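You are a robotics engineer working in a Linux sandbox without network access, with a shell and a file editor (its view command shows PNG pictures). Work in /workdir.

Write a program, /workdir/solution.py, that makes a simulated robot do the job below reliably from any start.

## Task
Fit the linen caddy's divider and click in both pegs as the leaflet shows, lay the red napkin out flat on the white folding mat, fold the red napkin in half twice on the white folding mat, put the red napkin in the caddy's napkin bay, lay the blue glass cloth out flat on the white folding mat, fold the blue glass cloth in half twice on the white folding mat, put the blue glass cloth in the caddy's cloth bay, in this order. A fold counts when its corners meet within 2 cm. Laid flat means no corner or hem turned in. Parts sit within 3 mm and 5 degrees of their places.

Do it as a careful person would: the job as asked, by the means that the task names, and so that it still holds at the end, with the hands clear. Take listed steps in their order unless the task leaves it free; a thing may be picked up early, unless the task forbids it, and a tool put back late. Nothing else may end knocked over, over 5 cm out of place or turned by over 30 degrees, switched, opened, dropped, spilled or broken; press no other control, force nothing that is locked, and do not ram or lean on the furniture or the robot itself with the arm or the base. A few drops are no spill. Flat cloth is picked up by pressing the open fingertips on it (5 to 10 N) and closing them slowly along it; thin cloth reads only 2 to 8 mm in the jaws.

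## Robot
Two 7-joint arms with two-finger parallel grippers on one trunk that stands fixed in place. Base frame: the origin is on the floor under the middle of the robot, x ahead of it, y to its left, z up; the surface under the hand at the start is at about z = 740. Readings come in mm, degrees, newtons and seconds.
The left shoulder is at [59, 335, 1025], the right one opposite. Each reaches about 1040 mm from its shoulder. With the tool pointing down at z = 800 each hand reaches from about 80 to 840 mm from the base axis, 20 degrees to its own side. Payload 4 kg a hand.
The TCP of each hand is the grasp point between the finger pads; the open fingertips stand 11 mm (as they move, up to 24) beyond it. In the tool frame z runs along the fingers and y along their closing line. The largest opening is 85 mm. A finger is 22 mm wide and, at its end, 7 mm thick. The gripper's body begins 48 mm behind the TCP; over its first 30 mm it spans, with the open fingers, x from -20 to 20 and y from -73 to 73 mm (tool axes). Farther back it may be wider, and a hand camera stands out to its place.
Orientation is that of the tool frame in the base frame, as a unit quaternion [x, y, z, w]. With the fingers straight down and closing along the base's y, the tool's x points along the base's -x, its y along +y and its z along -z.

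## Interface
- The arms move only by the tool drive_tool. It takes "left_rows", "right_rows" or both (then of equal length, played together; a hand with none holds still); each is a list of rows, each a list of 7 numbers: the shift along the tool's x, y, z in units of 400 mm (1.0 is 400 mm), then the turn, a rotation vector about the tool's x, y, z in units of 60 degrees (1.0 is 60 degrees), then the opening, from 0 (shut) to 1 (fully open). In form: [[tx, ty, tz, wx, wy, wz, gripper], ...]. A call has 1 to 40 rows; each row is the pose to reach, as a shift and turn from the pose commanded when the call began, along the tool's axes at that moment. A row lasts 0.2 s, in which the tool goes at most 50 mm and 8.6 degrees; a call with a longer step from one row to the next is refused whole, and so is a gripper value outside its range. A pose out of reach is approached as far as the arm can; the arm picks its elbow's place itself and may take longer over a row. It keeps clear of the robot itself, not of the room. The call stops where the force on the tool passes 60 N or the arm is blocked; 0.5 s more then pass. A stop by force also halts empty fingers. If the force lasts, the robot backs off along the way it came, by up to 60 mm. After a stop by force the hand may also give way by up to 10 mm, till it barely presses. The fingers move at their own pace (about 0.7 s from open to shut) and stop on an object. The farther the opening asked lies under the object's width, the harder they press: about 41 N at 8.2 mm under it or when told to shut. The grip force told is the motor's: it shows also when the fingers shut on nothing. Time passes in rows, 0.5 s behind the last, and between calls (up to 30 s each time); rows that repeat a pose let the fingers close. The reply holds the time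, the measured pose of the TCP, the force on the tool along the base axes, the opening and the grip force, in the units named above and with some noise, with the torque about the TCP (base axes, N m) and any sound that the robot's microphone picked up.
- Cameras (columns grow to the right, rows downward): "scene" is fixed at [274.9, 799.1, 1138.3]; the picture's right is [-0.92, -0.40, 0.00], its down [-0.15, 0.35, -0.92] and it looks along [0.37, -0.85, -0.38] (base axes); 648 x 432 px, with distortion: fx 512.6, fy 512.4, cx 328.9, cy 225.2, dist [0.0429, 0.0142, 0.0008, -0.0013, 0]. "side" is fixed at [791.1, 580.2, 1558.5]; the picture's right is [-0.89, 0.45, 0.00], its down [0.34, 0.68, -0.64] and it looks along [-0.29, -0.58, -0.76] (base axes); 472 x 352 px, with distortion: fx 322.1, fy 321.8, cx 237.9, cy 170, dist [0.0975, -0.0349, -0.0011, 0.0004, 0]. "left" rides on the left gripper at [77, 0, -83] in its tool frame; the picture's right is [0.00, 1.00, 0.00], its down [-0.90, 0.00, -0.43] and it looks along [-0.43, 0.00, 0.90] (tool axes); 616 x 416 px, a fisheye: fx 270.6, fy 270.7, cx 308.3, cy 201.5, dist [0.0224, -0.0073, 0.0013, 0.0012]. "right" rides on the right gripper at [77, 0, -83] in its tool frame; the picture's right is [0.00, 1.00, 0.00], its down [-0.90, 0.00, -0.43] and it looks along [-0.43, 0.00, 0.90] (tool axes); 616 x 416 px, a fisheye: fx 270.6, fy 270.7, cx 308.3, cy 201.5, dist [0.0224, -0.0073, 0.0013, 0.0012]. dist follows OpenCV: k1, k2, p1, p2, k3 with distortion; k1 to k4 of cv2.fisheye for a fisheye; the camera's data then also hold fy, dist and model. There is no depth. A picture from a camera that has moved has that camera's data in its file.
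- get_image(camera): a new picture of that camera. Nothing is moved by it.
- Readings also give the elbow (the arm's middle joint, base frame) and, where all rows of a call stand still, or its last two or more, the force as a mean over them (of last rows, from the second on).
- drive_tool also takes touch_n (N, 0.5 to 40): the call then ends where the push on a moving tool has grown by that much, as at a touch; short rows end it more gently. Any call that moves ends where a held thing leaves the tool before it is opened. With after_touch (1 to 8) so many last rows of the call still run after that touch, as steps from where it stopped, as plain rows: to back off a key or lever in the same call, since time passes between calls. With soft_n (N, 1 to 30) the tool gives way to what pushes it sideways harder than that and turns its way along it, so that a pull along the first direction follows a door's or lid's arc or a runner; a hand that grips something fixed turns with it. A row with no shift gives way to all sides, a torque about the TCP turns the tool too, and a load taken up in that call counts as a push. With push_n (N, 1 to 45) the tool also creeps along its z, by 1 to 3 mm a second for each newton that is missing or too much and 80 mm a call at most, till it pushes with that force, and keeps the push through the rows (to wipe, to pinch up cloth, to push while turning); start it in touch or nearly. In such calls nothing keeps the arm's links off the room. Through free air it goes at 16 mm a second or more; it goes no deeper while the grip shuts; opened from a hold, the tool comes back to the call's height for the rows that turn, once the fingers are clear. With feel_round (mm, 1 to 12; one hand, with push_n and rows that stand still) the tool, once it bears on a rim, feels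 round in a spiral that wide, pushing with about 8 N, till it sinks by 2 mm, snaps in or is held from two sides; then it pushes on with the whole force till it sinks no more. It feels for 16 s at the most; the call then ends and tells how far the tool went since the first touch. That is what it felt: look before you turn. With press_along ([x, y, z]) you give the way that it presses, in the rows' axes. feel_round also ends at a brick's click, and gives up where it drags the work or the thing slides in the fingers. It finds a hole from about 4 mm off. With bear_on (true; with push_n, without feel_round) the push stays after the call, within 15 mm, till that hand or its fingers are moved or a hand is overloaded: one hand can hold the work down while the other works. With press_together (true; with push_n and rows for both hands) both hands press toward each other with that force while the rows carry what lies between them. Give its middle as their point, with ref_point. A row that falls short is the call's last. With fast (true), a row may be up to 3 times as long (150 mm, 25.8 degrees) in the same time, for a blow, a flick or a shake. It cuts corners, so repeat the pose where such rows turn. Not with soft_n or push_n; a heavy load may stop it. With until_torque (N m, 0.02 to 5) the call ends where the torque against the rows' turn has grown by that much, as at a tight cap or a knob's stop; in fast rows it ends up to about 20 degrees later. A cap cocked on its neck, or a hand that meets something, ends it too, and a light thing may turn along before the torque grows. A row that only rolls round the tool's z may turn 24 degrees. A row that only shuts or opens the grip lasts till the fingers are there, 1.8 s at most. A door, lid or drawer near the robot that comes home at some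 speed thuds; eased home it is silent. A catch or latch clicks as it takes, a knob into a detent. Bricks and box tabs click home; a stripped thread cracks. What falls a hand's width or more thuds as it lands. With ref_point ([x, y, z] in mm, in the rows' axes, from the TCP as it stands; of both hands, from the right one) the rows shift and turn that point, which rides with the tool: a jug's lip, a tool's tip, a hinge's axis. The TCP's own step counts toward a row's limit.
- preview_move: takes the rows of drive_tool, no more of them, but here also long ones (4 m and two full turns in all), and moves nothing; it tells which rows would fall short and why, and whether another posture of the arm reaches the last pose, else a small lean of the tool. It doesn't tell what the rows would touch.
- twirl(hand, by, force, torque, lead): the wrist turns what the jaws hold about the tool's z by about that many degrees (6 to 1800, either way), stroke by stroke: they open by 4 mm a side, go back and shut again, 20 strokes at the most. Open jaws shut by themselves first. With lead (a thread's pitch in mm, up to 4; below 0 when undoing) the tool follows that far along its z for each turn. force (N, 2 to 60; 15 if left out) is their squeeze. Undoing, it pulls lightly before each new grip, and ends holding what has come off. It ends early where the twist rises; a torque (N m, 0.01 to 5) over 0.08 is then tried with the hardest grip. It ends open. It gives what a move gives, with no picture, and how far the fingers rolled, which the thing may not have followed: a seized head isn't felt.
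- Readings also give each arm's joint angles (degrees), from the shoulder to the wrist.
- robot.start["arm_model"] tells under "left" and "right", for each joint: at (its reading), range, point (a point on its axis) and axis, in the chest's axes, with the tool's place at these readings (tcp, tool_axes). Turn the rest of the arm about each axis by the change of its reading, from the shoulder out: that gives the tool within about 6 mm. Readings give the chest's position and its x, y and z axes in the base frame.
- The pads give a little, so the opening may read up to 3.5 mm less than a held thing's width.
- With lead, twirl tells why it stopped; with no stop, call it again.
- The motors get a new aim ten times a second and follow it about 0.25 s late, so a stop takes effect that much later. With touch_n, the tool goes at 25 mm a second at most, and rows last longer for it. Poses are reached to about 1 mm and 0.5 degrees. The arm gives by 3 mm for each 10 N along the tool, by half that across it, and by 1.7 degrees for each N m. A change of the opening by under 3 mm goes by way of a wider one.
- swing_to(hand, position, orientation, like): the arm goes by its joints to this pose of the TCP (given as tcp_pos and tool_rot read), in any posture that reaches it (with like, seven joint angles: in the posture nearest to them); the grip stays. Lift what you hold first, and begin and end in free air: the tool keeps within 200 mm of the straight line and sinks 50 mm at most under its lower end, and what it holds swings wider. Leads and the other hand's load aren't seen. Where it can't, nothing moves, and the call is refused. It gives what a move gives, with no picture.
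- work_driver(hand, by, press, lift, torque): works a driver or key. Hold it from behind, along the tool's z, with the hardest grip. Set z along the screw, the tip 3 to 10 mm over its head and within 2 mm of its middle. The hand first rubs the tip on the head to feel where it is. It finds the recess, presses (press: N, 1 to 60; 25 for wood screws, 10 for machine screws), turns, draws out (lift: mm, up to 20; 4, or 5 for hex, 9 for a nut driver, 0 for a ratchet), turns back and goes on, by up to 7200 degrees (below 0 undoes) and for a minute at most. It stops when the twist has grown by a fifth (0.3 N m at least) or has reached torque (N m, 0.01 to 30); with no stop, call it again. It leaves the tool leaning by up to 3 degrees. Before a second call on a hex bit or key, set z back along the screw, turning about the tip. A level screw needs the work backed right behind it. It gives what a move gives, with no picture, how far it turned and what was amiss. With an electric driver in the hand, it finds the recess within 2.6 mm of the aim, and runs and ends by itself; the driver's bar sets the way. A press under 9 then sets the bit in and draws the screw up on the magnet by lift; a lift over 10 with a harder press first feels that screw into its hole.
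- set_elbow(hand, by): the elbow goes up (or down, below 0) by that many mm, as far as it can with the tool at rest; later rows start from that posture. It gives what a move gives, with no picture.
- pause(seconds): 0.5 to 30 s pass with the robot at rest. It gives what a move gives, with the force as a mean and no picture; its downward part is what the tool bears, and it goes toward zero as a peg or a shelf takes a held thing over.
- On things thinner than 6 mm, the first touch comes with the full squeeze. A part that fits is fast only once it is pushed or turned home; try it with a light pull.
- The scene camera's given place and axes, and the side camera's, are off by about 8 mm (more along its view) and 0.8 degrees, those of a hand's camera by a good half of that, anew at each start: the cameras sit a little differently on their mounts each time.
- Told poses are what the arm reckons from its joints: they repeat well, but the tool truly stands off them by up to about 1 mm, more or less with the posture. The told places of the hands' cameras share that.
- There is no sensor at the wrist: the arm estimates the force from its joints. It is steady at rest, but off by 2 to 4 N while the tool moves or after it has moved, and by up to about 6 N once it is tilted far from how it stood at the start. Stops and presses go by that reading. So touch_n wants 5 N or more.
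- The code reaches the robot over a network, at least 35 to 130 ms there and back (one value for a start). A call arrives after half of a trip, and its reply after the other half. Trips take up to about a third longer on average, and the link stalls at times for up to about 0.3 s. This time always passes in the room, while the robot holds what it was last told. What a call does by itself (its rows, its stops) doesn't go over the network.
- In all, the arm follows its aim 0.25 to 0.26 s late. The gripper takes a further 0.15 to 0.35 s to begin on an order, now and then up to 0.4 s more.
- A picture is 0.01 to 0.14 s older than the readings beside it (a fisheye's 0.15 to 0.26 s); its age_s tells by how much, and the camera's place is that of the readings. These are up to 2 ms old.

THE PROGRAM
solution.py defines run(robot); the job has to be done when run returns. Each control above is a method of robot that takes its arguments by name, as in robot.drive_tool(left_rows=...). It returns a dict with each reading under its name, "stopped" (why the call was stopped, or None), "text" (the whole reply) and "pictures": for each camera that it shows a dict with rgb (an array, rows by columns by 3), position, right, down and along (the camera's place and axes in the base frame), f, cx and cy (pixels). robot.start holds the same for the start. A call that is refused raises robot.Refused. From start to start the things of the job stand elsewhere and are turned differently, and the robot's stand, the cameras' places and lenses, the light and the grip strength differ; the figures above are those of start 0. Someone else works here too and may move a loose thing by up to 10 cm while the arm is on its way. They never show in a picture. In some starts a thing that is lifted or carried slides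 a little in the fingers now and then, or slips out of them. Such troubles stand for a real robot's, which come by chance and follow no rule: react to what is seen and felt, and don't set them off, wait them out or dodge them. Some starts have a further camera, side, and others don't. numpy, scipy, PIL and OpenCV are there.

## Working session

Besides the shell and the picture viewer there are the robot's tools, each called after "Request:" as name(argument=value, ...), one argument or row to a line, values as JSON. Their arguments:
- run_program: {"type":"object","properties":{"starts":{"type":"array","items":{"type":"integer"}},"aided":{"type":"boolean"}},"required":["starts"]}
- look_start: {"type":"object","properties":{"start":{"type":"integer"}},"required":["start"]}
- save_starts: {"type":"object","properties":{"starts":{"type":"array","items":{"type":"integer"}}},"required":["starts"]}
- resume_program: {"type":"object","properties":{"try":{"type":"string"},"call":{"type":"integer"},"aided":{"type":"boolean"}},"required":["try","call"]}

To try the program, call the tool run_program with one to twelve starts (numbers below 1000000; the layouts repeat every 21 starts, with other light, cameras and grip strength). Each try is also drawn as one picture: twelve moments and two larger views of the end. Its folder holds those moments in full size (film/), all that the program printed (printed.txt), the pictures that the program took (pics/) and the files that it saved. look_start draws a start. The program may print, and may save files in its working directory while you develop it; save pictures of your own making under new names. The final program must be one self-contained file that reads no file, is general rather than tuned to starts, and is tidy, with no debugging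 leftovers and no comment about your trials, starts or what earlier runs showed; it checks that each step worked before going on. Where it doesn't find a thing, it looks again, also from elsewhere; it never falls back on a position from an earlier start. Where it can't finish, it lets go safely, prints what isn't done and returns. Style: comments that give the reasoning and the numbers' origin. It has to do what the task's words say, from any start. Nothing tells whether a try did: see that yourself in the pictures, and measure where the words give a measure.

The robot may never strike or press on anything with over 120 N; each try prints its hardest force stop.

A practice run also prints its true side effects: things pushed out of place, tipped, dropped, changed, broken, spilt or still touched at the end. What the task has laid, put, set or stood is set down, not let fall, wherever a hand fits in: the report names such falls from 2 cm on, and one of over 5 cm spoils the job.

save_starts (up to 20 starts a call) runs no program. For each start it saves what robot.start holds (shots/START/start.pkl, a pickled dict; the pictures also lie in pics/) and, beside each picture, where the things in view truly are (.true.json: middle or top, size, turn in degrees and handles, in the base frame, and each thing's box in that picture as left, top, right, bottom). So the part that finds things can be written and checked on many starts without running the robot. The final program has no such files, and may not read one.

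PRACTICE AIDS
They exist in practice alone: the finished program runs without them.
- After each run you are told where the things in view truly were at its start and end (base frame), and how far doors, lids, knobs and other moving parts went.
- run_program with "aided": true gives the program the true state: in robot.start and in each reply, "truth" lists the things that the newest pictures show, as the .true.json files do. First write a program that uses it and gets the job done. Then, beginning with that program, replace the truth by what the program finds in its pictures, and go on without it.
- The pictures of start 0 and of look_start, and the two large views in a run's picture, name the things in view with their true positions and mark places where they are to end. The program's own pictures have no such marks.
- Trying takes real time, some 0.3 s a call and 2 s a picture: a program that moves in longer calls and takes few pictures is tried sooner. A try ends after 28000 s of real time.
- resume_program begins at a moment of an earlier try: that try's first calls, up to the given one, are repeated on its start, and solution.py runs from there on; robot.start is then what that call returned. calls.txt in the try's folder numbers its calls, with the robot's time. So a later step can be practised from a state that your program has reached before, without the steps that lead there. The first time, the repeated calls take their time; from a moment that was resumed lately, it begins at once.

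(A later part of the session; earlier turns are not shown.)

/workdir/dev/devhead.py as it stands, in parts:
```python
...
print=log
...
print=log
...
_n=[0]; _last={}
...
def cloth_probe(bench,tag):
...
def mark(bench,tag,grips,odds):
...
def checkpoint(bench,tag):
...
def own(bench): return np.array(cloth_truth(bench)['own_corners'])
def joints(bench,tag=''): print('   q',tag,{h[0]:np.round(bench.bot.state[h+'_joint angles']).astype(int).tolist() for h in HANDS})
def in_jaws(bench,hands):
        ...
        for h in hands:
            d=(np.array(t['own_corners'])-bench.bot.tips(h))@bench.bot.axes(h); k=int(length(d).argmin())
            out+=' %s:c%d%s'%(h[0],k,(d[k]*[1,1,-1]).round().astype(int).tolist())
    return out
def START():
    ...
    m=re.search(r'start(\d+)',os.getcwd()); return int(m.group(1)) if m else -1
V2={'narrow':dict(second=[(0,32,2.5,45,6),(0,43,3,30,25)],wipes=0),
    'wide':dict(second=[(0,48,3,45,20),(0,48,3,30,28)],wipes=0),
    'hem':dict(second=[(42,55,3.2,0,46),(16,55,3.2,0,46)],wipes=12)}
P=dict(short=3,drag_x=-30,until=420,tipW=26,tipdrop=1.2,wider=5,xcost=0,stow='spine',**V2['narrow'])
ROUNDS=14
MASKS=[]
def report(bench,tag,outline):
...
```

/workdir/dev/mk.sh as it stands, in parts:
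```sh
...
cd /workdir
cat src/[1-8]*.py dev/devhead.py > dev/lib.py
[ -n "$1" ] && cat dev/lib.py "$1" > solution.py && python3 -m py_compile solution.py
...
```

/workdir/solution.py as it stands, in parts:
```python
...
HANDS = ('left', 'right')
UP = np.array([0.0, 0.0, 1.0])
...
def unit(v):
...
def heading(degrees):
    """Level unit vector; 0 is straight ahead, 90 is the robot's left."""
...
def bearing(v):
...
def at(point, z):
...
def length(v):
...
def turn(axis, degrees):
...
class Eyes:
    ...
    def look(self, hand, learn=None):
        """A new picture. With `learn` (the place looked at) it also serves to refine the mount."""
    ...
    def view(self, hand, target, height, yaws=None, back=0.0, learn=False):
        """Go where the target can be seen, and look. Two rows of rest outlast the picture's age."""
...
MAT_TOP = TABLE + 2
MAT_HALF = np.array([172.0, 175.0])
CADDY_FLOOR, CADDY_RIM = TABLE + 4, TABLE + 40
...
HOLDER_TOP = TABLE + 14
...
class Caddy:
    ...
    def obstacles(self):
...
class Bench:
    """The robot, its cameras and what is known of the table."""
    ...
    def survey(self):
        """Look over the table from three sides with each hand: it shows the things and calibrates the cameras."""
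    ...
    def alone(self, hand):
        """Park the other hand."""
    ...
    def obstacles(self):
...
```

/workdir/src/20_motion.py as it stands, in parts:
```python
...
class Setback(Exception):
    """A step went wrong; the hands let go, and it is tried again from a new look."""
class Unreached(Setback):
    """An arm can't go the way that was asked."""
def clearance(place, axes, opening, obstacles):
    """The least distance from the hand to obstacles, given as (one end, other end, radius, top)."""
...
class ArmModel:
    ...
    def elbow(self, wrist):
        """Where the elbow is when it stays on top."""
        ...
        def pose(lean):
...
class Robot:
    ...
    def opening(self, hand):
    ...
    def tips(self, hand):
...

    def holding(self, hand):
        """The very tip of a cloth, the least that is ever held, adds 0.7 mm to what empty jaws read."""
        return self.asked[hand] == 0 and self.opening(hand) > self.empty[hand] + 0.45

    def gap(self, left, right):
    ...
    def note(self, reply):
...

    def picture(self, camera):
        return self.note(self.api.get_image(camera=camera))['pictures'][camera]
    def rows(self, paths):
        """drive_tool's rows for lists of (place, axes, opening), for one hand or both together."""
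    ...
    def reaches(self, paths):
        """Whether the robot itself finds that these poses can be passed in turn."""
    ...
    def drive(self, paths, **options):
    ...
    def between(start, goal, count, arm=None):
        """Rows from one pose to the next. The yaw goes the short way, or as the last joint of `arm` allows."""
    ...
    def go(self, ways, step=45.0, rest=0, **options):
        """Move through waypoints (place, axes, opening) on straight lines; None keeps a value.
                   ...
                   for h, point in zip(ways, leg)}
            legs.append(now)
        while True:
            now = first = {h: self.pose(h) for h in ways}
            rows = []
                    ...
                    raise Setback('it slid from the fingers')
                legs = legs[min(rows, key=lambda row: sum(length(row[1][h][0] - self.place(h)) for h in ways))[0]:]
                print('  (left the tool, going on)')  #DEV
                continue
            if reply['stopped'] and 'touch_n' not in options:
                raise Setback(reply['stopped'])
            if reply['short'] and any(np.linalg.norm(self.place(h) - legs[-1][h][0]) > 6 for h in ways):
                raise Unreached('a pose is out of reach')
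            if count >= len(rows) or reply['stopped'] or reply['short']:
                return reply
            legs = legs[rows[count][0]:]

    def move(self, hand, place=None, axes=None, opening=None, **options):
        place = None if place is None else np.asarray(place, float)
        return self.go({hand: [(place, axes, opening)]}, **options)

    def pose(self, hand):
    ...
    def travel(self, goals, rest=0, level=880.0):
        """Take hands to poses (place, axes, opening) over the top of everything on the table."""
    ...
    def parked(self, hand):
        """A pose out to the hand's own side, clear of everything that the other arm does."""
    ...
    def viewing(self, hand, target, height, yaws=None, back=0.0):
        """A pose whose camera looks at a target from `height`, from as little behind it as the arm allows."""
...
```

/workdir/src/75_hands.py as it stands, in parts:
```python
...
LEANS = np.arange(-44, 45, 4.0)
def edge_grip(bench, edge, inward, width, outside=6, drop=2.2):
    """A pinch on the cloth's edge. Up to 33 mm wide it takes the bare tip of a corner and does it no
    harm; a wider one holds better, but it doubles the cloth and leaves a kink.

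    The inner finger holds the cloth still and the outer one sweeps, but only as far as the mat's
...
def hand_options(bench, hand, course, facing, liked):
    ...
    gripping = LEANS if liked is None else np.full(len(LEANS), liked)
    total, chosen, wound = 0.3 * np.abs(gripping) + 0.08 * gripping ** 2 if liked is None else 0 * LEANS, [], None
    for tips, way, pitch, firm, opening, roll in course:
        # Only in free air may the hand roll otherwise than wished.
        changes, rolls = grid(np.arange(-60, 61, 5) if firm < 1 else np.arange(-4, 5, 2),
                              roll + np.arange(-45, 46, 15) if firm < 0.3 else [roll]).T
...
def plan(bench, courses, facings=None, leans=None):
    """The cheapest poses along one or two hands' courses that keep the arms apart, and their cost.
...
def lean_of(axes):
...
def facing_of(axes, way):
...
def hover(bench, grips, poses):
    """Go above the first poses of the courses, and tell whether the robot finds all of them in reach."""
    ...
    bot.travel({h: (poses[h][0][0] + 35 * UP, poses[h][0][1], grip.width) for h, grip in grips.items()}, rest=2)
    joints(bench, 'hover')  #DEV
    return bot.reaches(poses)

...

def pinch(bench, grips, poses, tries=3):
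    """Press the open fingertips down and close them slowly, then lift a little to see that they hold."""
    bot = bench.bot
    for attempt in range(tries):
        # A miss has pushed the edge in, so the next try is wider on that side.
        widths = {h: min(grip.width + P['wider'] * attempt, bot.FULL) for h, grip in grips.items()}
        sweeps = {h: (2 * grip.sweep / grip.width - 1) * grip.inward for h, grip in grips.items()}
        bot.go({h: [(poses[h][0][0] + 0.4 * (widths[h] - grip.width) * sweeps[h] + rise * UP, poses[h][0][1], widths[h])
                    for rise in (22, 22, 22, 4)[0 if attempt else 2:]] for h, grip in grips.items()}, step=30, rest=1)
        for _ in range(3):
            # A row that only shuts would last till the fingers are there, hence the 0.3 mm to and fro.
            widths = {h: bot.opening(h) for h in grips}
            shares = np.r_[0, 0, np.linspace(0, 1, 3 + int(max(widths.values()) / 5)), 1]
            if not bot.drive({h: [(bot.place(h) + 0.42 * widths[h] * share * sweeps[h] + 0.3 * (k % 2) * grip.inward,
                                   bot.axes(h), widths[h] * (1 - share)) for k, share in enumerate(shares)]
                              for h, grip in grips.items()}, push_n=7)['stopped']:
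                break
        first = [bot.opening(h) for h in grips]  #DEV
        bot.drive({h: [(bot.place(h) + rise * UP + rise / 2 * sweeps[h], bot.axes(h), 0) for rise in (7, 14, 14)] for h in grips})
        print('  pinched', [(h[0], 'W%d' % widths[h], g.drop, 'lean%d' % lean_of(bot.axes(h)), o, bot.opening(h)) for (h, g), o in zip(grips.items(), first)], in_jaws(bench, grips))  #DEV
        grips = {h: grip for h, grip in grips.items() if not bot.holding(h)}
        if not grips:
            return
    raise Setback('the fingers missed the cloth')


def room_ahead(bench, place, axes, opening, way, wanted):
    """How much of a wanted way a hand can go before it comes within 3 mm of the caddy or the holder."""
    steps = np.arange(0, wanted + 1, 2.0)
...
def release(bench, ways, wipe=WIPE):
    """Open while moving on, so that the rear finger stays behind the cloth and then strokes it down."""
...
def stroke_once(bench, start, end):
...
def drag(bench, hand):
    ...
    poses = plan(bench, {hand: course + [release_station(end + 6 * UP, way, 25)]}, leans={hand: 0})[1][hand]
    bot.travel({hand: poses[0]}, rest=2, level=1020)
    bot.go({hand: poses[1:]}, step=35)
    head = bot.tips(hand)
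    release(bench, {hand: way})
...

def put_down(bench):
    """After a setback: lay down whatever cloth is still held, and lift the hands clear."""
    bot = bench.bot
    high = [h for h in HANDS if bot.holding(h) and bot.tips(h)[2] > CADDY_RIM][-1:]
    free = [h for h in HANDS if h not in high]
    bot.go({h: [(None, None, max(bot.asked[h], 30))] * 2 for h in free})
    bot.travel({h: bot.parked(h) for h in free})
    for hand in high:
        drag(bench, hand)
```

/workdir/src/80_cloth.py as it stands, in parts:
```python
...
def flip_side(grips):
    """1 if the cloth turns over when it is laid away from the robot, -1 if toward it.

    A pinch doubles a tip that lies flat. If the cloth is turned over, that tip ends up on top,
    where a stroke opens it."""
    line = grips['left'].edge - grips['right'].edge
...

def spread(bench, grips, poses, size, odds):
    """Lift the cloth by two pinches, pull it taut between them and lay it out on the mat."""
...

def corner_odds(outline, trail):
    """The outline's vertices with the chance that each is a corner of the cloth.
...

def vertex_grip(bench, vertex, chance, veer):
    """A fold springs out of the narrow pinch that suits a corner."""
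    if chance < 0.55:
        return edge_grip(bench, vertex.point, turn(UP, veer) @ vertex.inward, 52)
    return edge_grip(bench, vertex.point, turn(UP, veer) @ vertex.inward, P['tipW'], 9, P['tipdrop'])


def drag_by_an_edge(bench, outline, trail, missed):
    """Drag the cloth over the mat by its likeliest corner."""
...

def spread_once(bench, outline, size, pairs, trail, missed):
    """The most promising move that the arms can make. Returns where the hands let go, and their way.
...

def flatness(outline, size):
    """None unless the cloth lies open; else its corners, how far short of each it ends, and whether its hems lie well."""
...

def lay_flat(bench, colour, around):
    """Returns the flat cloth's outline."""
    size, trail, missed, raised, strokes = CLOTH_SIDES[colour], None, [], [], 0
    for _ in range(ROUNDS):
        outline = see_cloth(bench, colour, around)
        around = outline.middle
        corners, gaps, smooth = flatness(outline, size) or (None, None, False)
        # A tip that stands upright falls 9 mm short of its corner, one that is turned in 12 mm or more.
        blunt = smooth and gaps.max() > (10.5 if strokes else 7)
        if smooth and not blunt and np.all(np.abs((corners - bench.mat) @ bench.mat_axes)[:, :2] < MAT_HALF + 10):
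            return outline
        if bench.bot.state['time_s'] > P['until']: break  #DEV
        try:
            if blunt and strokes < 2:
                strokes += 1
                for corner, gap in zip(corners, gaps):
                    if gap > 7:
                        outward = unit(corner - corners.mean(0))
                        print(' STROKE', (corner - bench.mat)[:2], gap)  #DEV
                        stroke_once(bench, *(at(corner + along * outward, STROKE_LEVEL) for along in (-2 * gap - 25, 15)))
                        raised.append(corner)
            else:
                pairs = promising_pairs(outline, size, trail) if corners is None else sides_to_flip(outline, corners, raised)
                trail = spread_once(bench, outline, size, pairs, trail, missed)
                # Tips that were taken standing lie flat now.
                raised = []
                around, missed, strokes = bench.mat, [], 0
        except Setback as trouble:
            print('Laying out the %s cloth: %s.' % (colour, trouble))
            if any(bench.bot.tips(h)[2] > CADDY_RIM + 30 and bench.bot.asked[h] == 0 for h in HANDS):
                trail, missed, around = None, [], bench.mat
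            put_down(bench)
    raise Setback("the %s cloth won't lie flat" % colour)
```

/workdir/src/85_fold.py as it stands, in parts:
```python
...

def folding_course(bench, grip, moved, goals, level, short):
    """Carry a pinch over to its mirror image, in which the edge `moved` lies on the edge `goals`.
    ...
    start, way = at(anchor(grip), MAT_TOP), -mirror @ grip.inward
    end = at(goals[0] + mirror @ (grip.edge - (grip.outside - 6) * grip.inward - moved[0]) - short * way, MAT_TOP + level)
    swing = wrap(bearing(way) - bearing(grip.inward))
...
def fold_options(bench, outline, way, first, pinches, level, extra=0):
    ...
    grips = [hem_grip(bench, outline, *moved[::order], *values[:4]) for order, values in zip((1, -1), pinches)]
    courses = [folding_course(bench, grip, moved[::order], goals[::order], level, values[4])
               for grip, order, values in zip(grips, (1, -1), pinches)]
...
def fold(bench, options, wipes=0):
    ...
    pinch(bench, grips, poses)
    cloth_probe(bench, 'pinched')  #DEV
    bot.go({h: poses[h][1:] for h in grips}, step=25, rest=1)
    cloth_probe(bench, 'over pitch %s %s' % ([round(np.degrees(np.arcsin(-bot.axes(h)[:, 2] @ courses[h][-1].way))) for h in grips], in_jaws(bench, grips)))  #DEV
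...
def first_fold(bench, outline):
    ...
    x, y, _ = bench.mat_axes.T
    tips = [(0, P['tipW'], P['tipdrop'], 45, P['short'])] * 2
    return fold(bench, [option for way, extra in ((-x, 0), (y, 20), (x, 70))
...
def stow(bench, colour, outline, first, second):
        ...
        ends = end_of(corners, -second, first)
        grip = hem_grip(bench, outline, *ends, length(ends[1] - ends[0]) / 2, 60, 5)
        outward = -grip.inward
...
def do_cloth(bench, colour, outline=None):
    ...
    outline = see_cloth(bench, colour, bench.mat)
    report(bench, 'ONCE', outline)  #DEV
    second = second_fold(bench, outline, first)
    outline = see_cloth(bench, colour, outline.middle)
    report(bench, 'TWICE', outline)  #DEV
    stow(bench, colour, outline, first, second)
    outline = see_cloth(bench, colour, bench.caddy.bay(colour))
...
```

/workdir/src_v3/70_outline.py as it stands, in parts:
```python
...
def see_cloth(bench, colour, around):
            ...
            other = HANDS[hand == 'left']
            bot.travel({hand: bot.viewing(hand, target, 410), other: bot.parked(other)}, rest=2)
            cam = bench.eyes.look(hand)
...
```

```bash
cd /workdir; d=$(ls -d runs/* | tail -1); echo $d; grep -v "^   q" $d/log.txt | cut -c1-260
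```

```text
runs/047_start496
(2, 0) F 16 W 34 th 3 [np.float64(0.3), np.float64(0.0)] [np.float64(3.1), np.float64(2.7)]
  l  0(-3,1|f -7,33.9 o34.0) shut(20,1|f 19,1.5 o2.8) Fz18 up(29,9|f 28,9.7 o2.3) rel(-7,1|f -11,37.3 o15.6) 
  r  0(-3,1|f -9,36.7 o34.5) shut(17,1|f 16,1.7 o3.9) Fz15 up(29,6|f 29,5.8 o1.6) rel(7,1|f -13,36.6 o15.6) 
(2, 0) F 16 W 27 th 3 [np.float64(0.0), np.float64(0.2)] [np.float64(0.9), np.float64(3.0)]
  l  0(-3,1|f -8,34.9 o26.5) shut(17,2|f 15,1.6 o2.1) Fz19 up(23,8|f 22,8.2 o2.1) rel(6,3|f -10,35.2 o16.1) 
  r  0(-3,1|f -9,35.4 o27.6) shut(13,2|f 13,1.6 o2.3) Fz15 up(22,7|f 22,6.9 o2.1) rel(-10,16|f -17,35.3 o16.1) 
(2, 0) F 7 W 34 th 4 [np.float64(0.0), np.float64(0.2)] [np.float64(3.9), np.float64(4.1)]
  l  0(-3,3|f -10,36.4 o34.0) shut(22,7|f 21,1.7 o1.6) Fz7 up(30,19|f 29,14.0 o1.6) rel(-4,10|f -15,37.0 o15.6) 
  r  0(-3,16|f -9,36.1 o34.0) shut(18,10|f 18,1.8 o1.6) Fz6 up(30,20|f 29,11.9 o1.6) rel(-3,15|f -13,35.8 o15.6) 
(3, 0) F 7 W 42 th 3 [np.float64(-0.1), np.float64(0.1)] [np.float64(6.6), np.float64(3.1)]
  l  0(-3,1|f -8,38.1 o41.6) shut(28,1|f 27,1.5 o2.3) Fz5 up(37,13|f 37,12.9 o2.3) rel(3,1|f -7,39.2 o15.6) 
  r  0(-3,15|f -9,36.0 o42.3) shut(26,23|f 26,1.8 o1.6) Fz7 up(36,34|f 36,12.4 o1.6) rel(-14,13|f -7,36.6 o15.6) 
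(3, 0) F 24 W 30 th 2.5 [np.float64(0.1), np.float64(0.2)] [np.float64(6.4), np.float64(6.1)]
  l  0(-3,1|f -9,36.4 o30.4) shut(8,1|f 7,1.1 o2.1) Fz21 up(28,1|f 27,1.7 o2.1) rel(-6,1|f -15,37.9 o16.1) 
  r  0(-3,13|f -9,35.0 o29.7) shut(12,10|f 12,1.5 o1.6) Fz23 up(26,11|f 27,1.8 o1.6) rel(-9,10|f -13,35.0 o15.6) 
(2, 0) F 12 W 38 th 3.5 [np.float64(-0.2), np.float64(-0.1)] [np.float64(3.3), np.float64(6.4)]
  l  0(-3,10|f -9,37.6 o38.0) shut(24,14|f 24,1.5 o1.6) Fz12 up(33,23|f 32,11.3 o1.6) rel(-0,16|f -11,37.3 o15.6) 
  r  0(-3,10|f -9,35.4 o37.5) shut(15,11|f 15,1.2 o6.0) Fz12 up(31,24|f 33,7.7 o1.6) rel(-6,16|f -12,35.8 o15.6) 
(2, 0) F 7 W 27 th 2 [np.float64(-0.1), np.float64(0.1)] [np.float64(1.8), np.float64(6.3)]
  l  0(-3,16|f -9,35.5 o27.6) shut(16,15|f 15,1.8 o2.1) Fz7 up(23,26|f 22,13.2 o2.1) rel(-8,14|f -16,36.5 o15.6) 
  r  0(-3,16|f -8,34.7 o26.9) shut(14,15|f 14,1.3 o2.8) Fz7 up(21,25|f 22,11.5 o1.6) rel(-5,10|f -17,34.9 o15.6) 
(3, 0) F 12 W 48 th 2.5 [np.float64(0.1), np.float64(0.4)] [np.float64(6.3), np.float64(5.0)]
  l  0(-3,1|f -9,37.2 o48.3) shut(31,2|f 30,1.3 o2.1) Fz10 up(44,9|f 43,8.1 o2.1) rel(-2,1|f -7,38.2 o16.1) 
  r  0(-3,10|f -9,35.1 o47.6) shut(29,22|f 29,1.5 o1.6) Fz9 up(40,28|f 41,8.1 o1.6) rel(-13,2|f -5,35.1 o15.6) 
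LOOK 1 blue area 0.88 box [317.9 264.7] whole True
  TRUTH  t=318 [[131, -203, 2], [-121, -141, 16], [-94, 142, 14], [128, 88, 1]] open 0.85 top 19 d [260, 285, 229, 292, 413, 340]
```

```bash
cd /workdir; cp -r src src_v4; python3 - <<'E'
import re
def sub(f, a, b, n=1):
    s=open(f).read(); assert a in s, (f,a[:60]); open(f,'w').write(s.replace(a,b,n))
M='src/20_motion.py'
sub(M,'''    def holding(self, hand):
        """The very tip of a cloth, the least that is ever held, adds 0.7 mm to what empty jaws read."""
        return self.asked[hand] == 0 and self.opening(hand) > self.empty[hand] + 0.45
''','''    def holding(self, hand, least=0.45):
        """Cloth that is about to slide out adds 0.7 mm to what empty jaws read, a whole layer 1.5 mm."""
        return self.asked[hand] == 0 and self.opening(hand) > self.empty[hand] + least
''')
sub(M,'''    def picture(self, camera):''','''    def raise_elbows(self, hands):
        """Turns of the tool swing the elbow out, and then the wrist runs into its limits. True if one had to rise."""
        sunk = {h: self.arm[h].elbow(self.place(h) - self.arm[h].hand * self.axes(h)[:, 2])[2] - self.state[h + '_elbow'][2] for h in hands}
        for hand in hands:
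            if sunk[hand] > 20:
                t0 = self.state['time_s']  #DEV
                self.note(self.api.set_elbow(hand=hand, by=float(sunk[hand])))
                print('   elbow', hand, round(sunk[hand]), 'dt %.1f' % (self.state['time_s'] - t0), np.round(self.state[hand + '_joint angles']).astype(int).tolist())  #DEV
        return max(sunk.values()) > 20

    def picture(self, camera):''')
sub(M,'''            legs.append(now)
        while True:''','''            legs.append(now)
        raised = False
        while True:''')
sub(M,'''                legs = legs[min(rows, key=lambda row: sum(length(row[1][h][0] - self.place(h)) for h in ways))[0]:]
                print('  (left the tool, going on)')  #DEV
                continue
            if reply['stopped'] and 'touch_n' not in options:
                raise Setback(reply['stopped'])
            if reply['short'] and any(np.linalg.norm(self.place(h) - legs[-1][h][0]) > 6 for h in ways):
                raise Unreached('a pose is out of reach')
            if count >= len(rows) or reply['stopped'] or reply['short']:
                return reply
            legs = legs[rows[count][0]:]
''','''                print('  (left the tool, going on)')  #DEV
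            elif reply['stopped'] and 'touch_n' not in options:
                raise Setback(reply['stopped'])
            elif reply['short'] and any(length(self.place(h) - legs[-1][h][0]) > 6 for h in ways):
                if raised or not self.raise_elbows(ways):
                    raise Unreached('a pose is out of reach')
                raised = True
            elif count >= len(rows) or reply['stopped'] or reply['short']:
                return reply
            reached = min(range(len(rows[:count])), key=lambda k: sum(
                length(rows[k][1][h][0] - self.place(h)) + 100 * np.linalg.norm(rows[k][1][h][1] - self.axes(h)) for h in ways))
            legs = legs[rows[min(reached + 1, len(rows) - 1)][0]:]
''')
H='src/75_hands.py'
sub(H,'''    """A pinch on the cloth's edge. Up to 33 mm wide it takes the bare tip of a corner and does it no
    harm; a wider one holds better, but it doubles the cloth and leaves a kink.
''','''    """A pinch on the cloth's edge. The wider it is, the better it holds and the more it kinks the cloth.
''')
sub(H,"0.3 * np.abs(gripping) + 0.08 * gripping ** 2 if liked is None else 0 * LEANS","(0.3 * np.abs(gripping) + np.interp(course[0].opening, (35, 45), (0.07, 0.025)) * gripping ** 2) * (liked is None)")
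sub(H,"np.arange(-60, 61, 5) if firm < 1 else np.arange(-4, 5, 2),","np.arange(-60, 61, 5) if firm < 1 else [0],")
sub(H,'''    joints(bench, 'hover')  #DEV
''','''    bot.raise_elbows(grips)
    joints(bench, 'hover')  #DEV
''')
s=open(H).read()
a=s.index('def pinch(bench'); b=s.index('def room_ahead')
s=s[:a]+'''def pinch(bench, grips, poses, tries=3):
    """Press the open fingertips down and close them slowly, then lift a little to see that they hold."""
    bot = bench.bot
    for attempt in range(tries):
        # A miss has pushed the edge in, so the next try is wider on that side.
        widths = {h: min(grip.width + P['wider'] * attempt, bot.FULL) for h, grip in grips.items()}
        sweeps = {h: (2 * grip.sweep / grip.width - 1) * grip.inward for h, grip in grips.items()}
        bot.go({h: [(poses[h][0][0] + 0.4 * (widths[h] - grip.width) * sweeps[h] + rise * UP, poses[h][0][1], widths[h])
                    for rise in (22, 22, 22, 4)[0 if attempt else 2:]] for h, grip in grips.items()}, step=30, rest=1)
        first = dict(widths)  #DEV
        for _ in range(3):
            # A row that only shuts would last till the fingers are there, hence the 0.3 mm to and fro.
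            widths = {h: bot.opening(h) for h in grips}
            shares = np.r_[0, 0, np.linspace(0, 1, 3 + int(max(widths.values()) / 5)), 1]
            if not bot.drive({h: [(bot.place(h) + 0.42 * widths[h] * share * sweeps[h] + 0.3 * (k % 2) * grip.inward,
                                   bot.axes(h), widths[h] * (1 - share)) for k, share in enumerate(shares)]
                              for h, grip in grips.items()}, push_n=P['press'])['stopped']:
                break
        # The first 4 mm only take the push off, which lets the jaws finish closing.
        bot.drive({h: [(bot.place(h) + rise * UP + (rise - 4) / 2 * sweeps[h], bot.axes(h), 0) for rise in (4, 5, 12, 19, 19)] for h in grips})
        print('  pinched', [(h[0], 'W%d' % first[h], 'lean%d' % lean_of(bot.axes(h)), bot.opening(h)) for h in grips], in_jaws(bench, grips))  #DEV
        grips = {h: grip for h, grip in grips.items() if not bot.holding(h, 1.15)}
        if not grips:
            return
    raise Setback('the fingers missed the cloth')


'''+s[b:]
a=s.index('def put_down')
s=s[:a]+'''def put_down(bench):
    """After a setback: lay down whatever cloth is still held, and lift the hands clear."""
    bot = bench.bot
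    high = [h for h in HANDS if bot.holding(h) and bot.tips(h)[2] > CADDY_RIM][-1:]
    free = [h for h in HANDS if h not in high]
    try:
        bot.go({h: [(None, None, max(bot.asked[h], 30))] * 3 for h in free})
        bot.travel({h: bot.parked(h) for h in free})
        for hand in high:
            drag(bench, hand)
    except Setback as trouble:
        print('  put_down:', trouble)  #DEV
        # The plain way: down as far as the hand gets, and open there.
        for hand in HANDS:
            if bot.holding(hand):
                place, axes, _ = bot.pose(hand)
                level = CADDY_RIM + 60 if clearance(at(place, MAT_TOP + 45), axes, 30, bench.obstacles()) < 5 else MAT_TOP + 45
                bot.drive({hand: bot.between(bot.pose(hand), (at(place, level), axes, 0), 14)})
            bot.drive({hand: [(bot.place(hand) + rise * UP, bot.axes(hand), 40) for rise in (0, 0, 0, 30, 60)]})
'''
open(H,'w').write(s)
sub(H,'''    bot.travel({hand: poses[0]}, rest=2, level=1020)
''','''    bot.travel({hand: poses[0]}, rest=2, level=1020)
    bot.raise_elbows([hand])
''')

C='src/80_cloth.py'
s=open(C).read()
a=s.index('def spread(bench'); b=s.index('def corner_odds')
s=s[:a]+'''def lay_plan(bench, axes, sign, span, hang, ahead, aside):
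    """Cost, poses and last stations of a lay away from the robot (sign 1) or toward it, for hands that stand in `axes`."""
    x, y, _ = bench.mat_axes.T
    courses = curtain(bench.mat + sign * ahead * x + aside * y, sign * x, span, hang)
    cost, poses = plan(bench, courses, {h: (facing_of(axes[h], sign * x),) for h in HANDS}, {h: 0 for h in HANDS})
    return cost, poses, {h: courses[h][-1] for h in HANDS}


def spread(bench, grips, poses, size, odds, flip):
    """Lift the cloth by two pinches, pull it taut between them and lay it out on the mat, turned over if `flip`."""
    bot = bench.bot
    pinch(bench, grips, poses)
    jaw_pictures(bench, HANDS, 'lay')  #DEV
    # A clean tip reads 2.4 mm at the most and takes 6 mm from the span; a kinked one takes more.
    held = sum(np.interp(bot.opening(h), (2.2, 3), (6, 16)) for h in HANDS)
    odds = {h: odds[h] if bot.opening(h) < 4.5 else min(odds[h], 0.5) for h in HANDS}
    bot.go({h: poses[h][1:] for h in HANDS}, step=40, rest=1)
    bot.raise_elbows(HANDS)
    span = stretch(bench, length(size))
    bot.picture('scene'); cloth_probe(bench, 'hanging span %.0f' % span)  #DEV
    misses = np.abs(span + held - size)
    print('  held %.0f misses' % held, misses)  #DEV
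    # The left hand stays 145 mm from the mat's middle at most, which leaves room beside the caddy.
    if misses.min() < 28:
        hang = size[1 - misses.argmin()] - held / 2
        ahead, aside = (hang - held / 2) / 2, min(0, 145 - (span + held) / 2)
    elif span > size.max():
        hang, ahead, aside = 230, 90, 135 - span / 2
    else:
        # The hem below the likelier corner comes to lie near the mat's middle.
        hang, ahead, aside = size.max(), 130, min((odds['right'] - odds['left']) * span / 3, 115 - span / 2)
    options = []
    for sign in (1, -1):
        cost, poses, ends = lay_plan(bench, {h: bot.axes(h) for h in HANDS}, sign, span, hang, ahead, aside)
        options.append((cost + (100 if flip else 0) * (sign != flip_side(grips)), sign * bench.mat_axes[:, 0], poses, ends))
    print('  lays', [(round(bearing(o[1])), np.round(o[0]).item()) for o in options], 'flip to', flip_side(grips), flip)  #DEV
    for cost, way, poses, ends in sorted(options, key=lambda option: option[0]):
        if cost < 300 and bot.reaches(poses):
            break
    else:
        raise Setback('the arms would not reach')
    bot.go({h: poses[h][:1] for h in HANDS}, step=35, rest=3)
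    bot.go({h: poses[h][1:] for h in HANDS}, step=30)
    heads = [(bot.tips(h), 0.95 if misses.min() < 12 else odds[h]) for h in HANDS]
    cloth_probe(bench, 'down ' + in_jaws(bench, HANDS)); joints(bench)  #DEV
    release(bench, {h: end.way for h, end in ends.items()}, wipe=10)
    return heads, way


'''+s[b:]
a=s.index('def vertex_grip'); b=s.index('def drag_by_an_edge')
s=s[:a]+'''def vertex_grip(bench, vertex, chance, veer):
    """A fold springs out of the narrow pinch that suits a corner."""
    width = np.interp(chance, (0.5, 0.8, 0.9), (52, 42, P['tipW']))
    return edge_grip(bench, vertex.point, turn(UP, veer) @ vertex.inward, width, 9, width * np.radians(3))


'''+s[b:]
a=s.index('def spread_once'); b=s.index('def flatness')
s=s[:a]+'''def spread_once(bench, outline, size, pairs, trail, missed, flip):
    """The most promising move that the arms can make. Returns where the hands let go, and their way.

    `missed` lists the points where a move has failed since the cloth last changed."""
    best = -np.inf, None
    pairs = [(promise * 0.6 ** sum(length(v.point - point) < 25 for v in pair for point in missed), pair, odds)
             for promise, pair, odds in pairs if length((outline.middle - bench.mat)[:2]) < 200]
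    for promise, pair, odds in sorted(pairs, key=lambda pair: -pair[0])[:6]:
        for veers in [(0, 0)] + list(itertools.product((25, -25), repeat=2)):
            if promise - 0.05 * any(veers) <= max(best[0], 0.12):
                break
            grips = [vertex_grip(bench, *choice) for choice in zip(pair, odds, veers)]
            cost, taken, poses = pair_plan(bench, grips)
            merit = promise - 0.05 * any(veers) - max(cost - 25, 0) / 150
            if cost < 80 and merit > best[0] and flip:
                axes = {h: poses[h][-1][1] for h in HANDS}
                merit -= np.clip(lay_plan(bench, axes, flip_side(taken), size.mean() - 12, size.mean(), 135, 0)[0] - 25, 0, 90) / 150
            if cost < 80 and merit > best[0]:
                best = merit, (taken, poses, size, dict(zip(HANDS, odds if taken['left'] is grips[0] else odds[::-1])), flip)
    if best[1] is None:
        return drag_by_an_edge(bench, outline, trail, missed)
    mark(bench, 'pair %.2f' % best[0], list(best[1][0].values()), list(best[1][3].values()))  #DEV
    missed += [grip.edge for grip in best[1][0].values()]
    if not hover(bench, *best[1][:2]):
        raise Setback('the arms would not reach')
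    return spread(bench, *best[1])


'''+s[b:]
a=s.index('def lay_flat')
s=s[:a]+'''def lay_flat(bench, colour, around):
    """Returns the flat cloth's outline."""
    size, trail, missed, raised, stroked = CLOTH_SIDES[colour], None, [], [], False
    for _ in range(ROUNDS):
        outline = see_cloth(bench, colour, around)
        around = outline.middle
        corners, gaps, smooth = flatness(outline, size) or (None, None, False)
        # A tip that stands upright falls 9 mm short of its corner, one that is turned in 12 mm or more.
        blunt = corners is not None and gaps.max() > (10.5 if stroked else 9)
        if smooth and not blunt and np.all(np.abs((corners - bench.mat) @ bench.mat_axes)[:, :2] < MAT_HALF + 10):
            return outline
        if bench.bot.state['time_s'] > P['until']: break  #DEV
        try:
            if smooth and blunt and not stroked:
                stroked = True
                for corner, gap in zip(corners, gaps):
                    if gap > 9:
                        outward = unit(corner - corners.mean(0))
                        print(' STROKE', (corner - bench.mat)[:2], gap)  #DEV
                        stroke_once(bench, *(at(corner + along * outward, STROKE_LEVEL) for along in (-2 * gap - 25, 8)))
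                        raised.append(corner)
            else:
                pairs = promising_pairs(outline, size, trail) if corners is None else sides_to_flip(outline, corners, raised)
                # What a stroke doesn't open is turned under, and comes to the top when the cloth is turned over.
                trail = spread_once(bench, outline, size, pairs, trail, missed, blunt or (corners is not None and not smooth))
                around, missed, raised, stroked = bench.mat, [], [], False
        except Setback as trouble:
            print('Laying out the %s cloth: %s.' % (colour, trouble))
            if any(bench.bot.tips(h)[2] > CADDY_RIM + 30 and bench.bot.asked[h] == 0 for h in HANDS):
                trail, missed, around = None, [], bench.mat
            put_down(bench)
    raise Setback("the %s cloth won't lie flat" % colour)
'''
open(C,'w').write(s)
sub(C,'''    A pinch doubles a tip that lies flat. If the cloth is turned over, that tip ends up on top,
    where a stroke opens it."""''','''    """''')
sub(C,'''toward it.

    """''','''toward it."""''')
O='src/70_outline.py'
sub(O,"        for _ in range(3):\n            hand =","        for height in (420, 470, 500):\n            hand =")
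sub(O,"bot.viewing(hand, target, 410)","bot.viewing(hand, target, height)")

F='src/85_fold.py'
sub(F,"def folding_course(bench, grip, moved, goals, level, short):","def folding_course(bench, grip, moved, goals, level, short, back):")
sub(F,"- short * way, MAT_TOP + level)","- short * way, MAT_TOP + level) - back * unit(at(goals[0] - moved[0], 0))")
sub(F,"level, values[4])","level, *values[4:])")
sub(F,"tips = [(0, P['tipW'], P['tipdrop'], 45, P['short'])] * 2","tips = [(0, P['tipW'], P['tipW'] * np.radians(3), 45, P['short'], P['back'])] * 2")
sub(F,"    cloth_probe(bench, 'pinched')  #DEV\n    bot.go({h: poses[h][1:] for h in grips}, step=25, rest=1)","    jaw_pictures(bench, grips, 'fold'); cloth_probe(bench, 'pinched')  #DEV\n    bot.go({h: poses[h][1:] for h in grips}, step=25, rest=1)")
sub(F,"hem_grip(bench, outline, *ends, length(ends[1] - ends[0]) / 2, 60, 5)","hem_grip(bench, outline, *ends, length(ends[1] - ends[0]) / 2, P['spineW'], 5)")
sub(F,"    report(bench, 'TWICE', outline)  #DEV\n","    report(bench, 'TWICE', outline); close_up(bench, outline.rim[np.argmax(outline.rim @ (first + second))], 'twice')  #DEV\n")
sub(F,"    report(bench, 'ONCE', outline)  #DEV\n","    report(bench, 'ONCE', outline); close_up(bench, outline.rim[np.argmax(outline.rim @ (first + np.cross(UP, first)))], 'once')  #DEV\n")
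D='dev/devhead.py'
s=open(D).read()
a=s.index("V2={'narrow'"); b=s.index("ROUNDS=14")
s=s[:a]+'''V2={'narrow':dict(second=[(0,36,3,45,10,5),(0,45,3.5,30,22,5)],wipes=0),
    'mid':dict(second=[(0,44,3.5,45,14,5),(0,45,3.5,30,22,5)],wipes=0),
    'wide':dict(second=[(0,52,4,45,18,5),(0,50,4,30,26,5)],wipes=0)}
P=dict(short=10,back=6,drag_x=-30,until=420,tipW=33,wider=9,press=14,xcost=0,stow='spine',spineW=56,**V2['narrow'])
def jaw_pictures(bench,hands,tag):
    if 'truth' not in bench.bot.state: return
    for h in hands:
        cam=bench.eyes.look(h); _n.append(0); b=bench.bot
        d=(own(bench)-b.tips(h))@b.axes(h)*[1,1,-1]
        pickle.dump(dict(cam={k:x for k,x in cam.items() if k not in ('red','blue','white','grey','light')},tint=bench.eyes.tint[h],colour=bench.colour,d=d,o=b.opening(h),tag=tag),open('jaw%02d.pkl'%len(_n),'wb'))
def close_up(bench,point,tag):
    if 'truth' not in bench.bot.state: return
    h='left' if point[1]>bench.mat[1] else 'right'
    try:
        bench.alone(h); cam=bench.eyes.view(h,point,190)
    except Setback: return
    pickle.dump(dict(cam={k:x for k,x in cam.items() if k not in ('red','blue','white','grey','light')},tint=bench.eyes.tint[h],colour=bench.colour,corners=own(bench),point=point),open('close_%s.pkl'%tag,'wb'))
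'''+s[b:]
s=s.replace("""d=(np.array(t['own_corners'])-bench.bot.tips(h))@bench.bot.axes(h); k=int(length(d).argmin())
            out+=' %s:c%d%s'%(h[0],k,(d[k]*[1,1,-1]).round().astype(int).tolist())""","""d=(np.array(t['own_corners'])-bench.bot.tips(h))@bench.bot.axes(h); o=np.argsort(length(d))
            for k in [o[0]]+[j for j in o[1:] if length(d[j])<45]: out+=' %s:c%d%s'%(h[0],k,(d[k]*[1,1,-1]).round().astype(int).tolist())""")
open(D,'w').write(s)
E
cat > dev/e39.py <<'E'
ROUNDS = 12
def run(robot):
    bench=Bench(robot); bench.survey()
    allt={x['name']:x for x in list(robot.start['truth'])+list(bench.bot.state['truth'])}
    t=allt.get('parts holder') or allt['caddy divider']; c=np.array(t['centre']); a=heading(t['yaw'])
    if t['name']!='parts holder': c=c-[17,0,0]
    bench.holder=[(c-75*a,c+75*a,35,HOLDER_TOP),(c+[17,0,0]-94*a,c+[17,0,0]+94*a,12,804)]
    MASKS.extend(np.array(x['centre']) for n,x in allt.items() if 'peg' in n)
    n=START(); k=n//21
    P.update(V2[('narrow','mid','wide')[k%3]],spineW=(44,58)[k//3%2],tipW=(30,35)[k//2%2],until=330)
    colour='blue' if k%2 else 'red'
    if colour=='blue': P['drag_x']=90
    print(colour,P)
    try: do_cloth(bench,colour)
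    except Setback as e: print('SETBACK',e)
    checkpoint(bench,'end')
E
dev/mk.sh dev/e39.py; python3 -m pyflakes solution.py 2>/dev/null | head; python3 -c "import solution"; cat dev/fake.py | head -30; python3 -c "
L=[2,3,6,8,13,18,20]
print([ (36+i)*21+L[i%7] for i in range(12)])"
```

```text
"""A kinematic stand-in for the robot: checks that the planning code runs, and the poses' slack."""
import sys,pickle; sys.path.insert(0,'/workdir/dev')
import numpy as np, lib
from lib import *
from truths import truth as true_things
print=lib.print=lib._print
VERB=[True]
class Api:
    Refused=KeyError
    def __init__(s,start):
        s.start=pickle.load(open('/workdir/shots/%d/start.pkl'%start,'rb')); s.st=dict(s.start); s.worst=(1e9,1e9); s.bot=None
    def drive_tool(s,left_rows=None,right_rows=None,**k):
        P={}
        for h,rows in (('left',left_rows),('right',right_rows)):
            p,R=np.array(s.st[h+'_tcp_pos']),Rotation.from_quat(s.st[h+'_tool_rot']).as_matrix()
            if rows is None: P[h]=[(p,R)]*40; continue
            P[h]=[(p+R@np.array(r[:3])*400,R@Rotation.from_rotvec(np.radians(np.array(r[3:6])*60)).as_matrix()) for r in rows]
            s.st[h+'_tcp_pos']=P[h][-1][0].tolist(); s.st[h+'_tool_rot']=Rotation.from_matrix(P[h][-1][1]).as_quat().tolist(); s.st[h+'_opening']=max(rows[-1][6]*85,2)
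        sl=min(s.bot.arm[h].slack(*q) for h in P for q in P[h]); g=min(s.bot.gap(a,b) for a,b in zip(P['left'],P['right']))
        if sl<-10 and VERB[0]:
            import traceback
            h,k=min(((h,k) for h in P for k in range(len(P[h]))),key=lambda a:s.bot.arm[a[0]].slack(*P[a[0]][a[1]]))
            y,l=yaw_and_lean(P[h][k][1]); print('   slack',round(sl),h,k,len(P[h]),P[h][k][0].round(),round(y),l[:2].round(),[f.name+':%d'%f.lineno for f in traceback.extract_stack()[-5:-2]],s.bot.arm[h].posture(*P[h][k]).round())
        s.worst=(min(s.worst[0],sl),min(s.worst[1],g)); s.st['time_s']+=0.5+0.2*len(left_rows or right_rows)
        return dict(s.st,stopped=None)
def fake(start):
    api=Api(start); b=Bench(api); api.bot=b.bot; t=true_things(start)
    b.mat=np.array(t['white folding mat']['top']); b.mat_axes=np.eye(3)
    b.caddy=Caddy(b.mat+[-61,399.2,38],b.mat+[139,399.2,38]); h=b.mat+[207,0,0]
    b.holder=[(h-[0,75,0],h+[0,75,0],35,HOLDER_TOP)]; b.colour='red'
[758, 780, 804, 827, 853, 879, 902, 905, 927, 951, 974, 1000]
```

```bash
cd /workdir; ls; wc -l src/*.py dev/devhead.py dev/e39.py; cat dev/e39.py; cat dev/mk.sh
```

```text
__pycache__
dev
log.txt
pics
runs
shots
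solution.py
src
src_v1
src_v2
src_v3
src_v4
start0
view
   118 src/10_geometry.py
   361 src/20_motion.py
   168 src/30_eyes.py
   183 src/40_find.py
    84 src/50_bench.py
   193 src/60_parts.py
   104 src/70_outline.py
   226 src/75_hands.py
   274 src/80_cloth.py
   155 src/85_fold.py
   134 dev/devhead.py
    16 dev/e39.py
  2016 total
ROUNDS = 12
def run(robot):
    bench=Bench(robot); bench.survey()
    allt={x['name']:x for x in list(robot.start['truth'])+list(bench.bot.state['truth'])}
    t=allt.get('parts holder') or allt['caddy divider']; c=np.array(t['centre']); a=heading(t['yaw'])
    if t['name']!='parts holder': c=c-[17,0,0]
    bench.holder=[(c-75*a,c+75*a,35,HOLDER_TOP),(c+[17,0,0]-94*a,c+[17,0,0]+94*a,12,804)]
    MASKS.extend(np.array(x['centre']) for n,x in allt.items() if 'peg' in n)
    n=START(); k=n//21
    P.update(V2[('narrow','mid','wide')[k%3]],spineW=(44,58)[k//3%2],tipW=(30,35)[k//2%2],until=330)
    colour='blue' if k%2 else 'red'
    if colour=='blue': P['drag_x']=90
    print(colour,P)
    try: do_cloth(bench,colour)
    except Setback as e: print('SETBACK',e)
    checkpoint(bench,'end')
#!/bin/bash
# mk.sh experiment.py -> solution.py (library + dev helpers + experiment); also dev/lib.py
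cd /workdir
cat src/[1-8]*.py dev/devhead.py > dev/lib.py
[ -n "$1" ] && cat dev/lib.py "$1" > solution.py && python3 -m py_compile solution.py
exit 0
```

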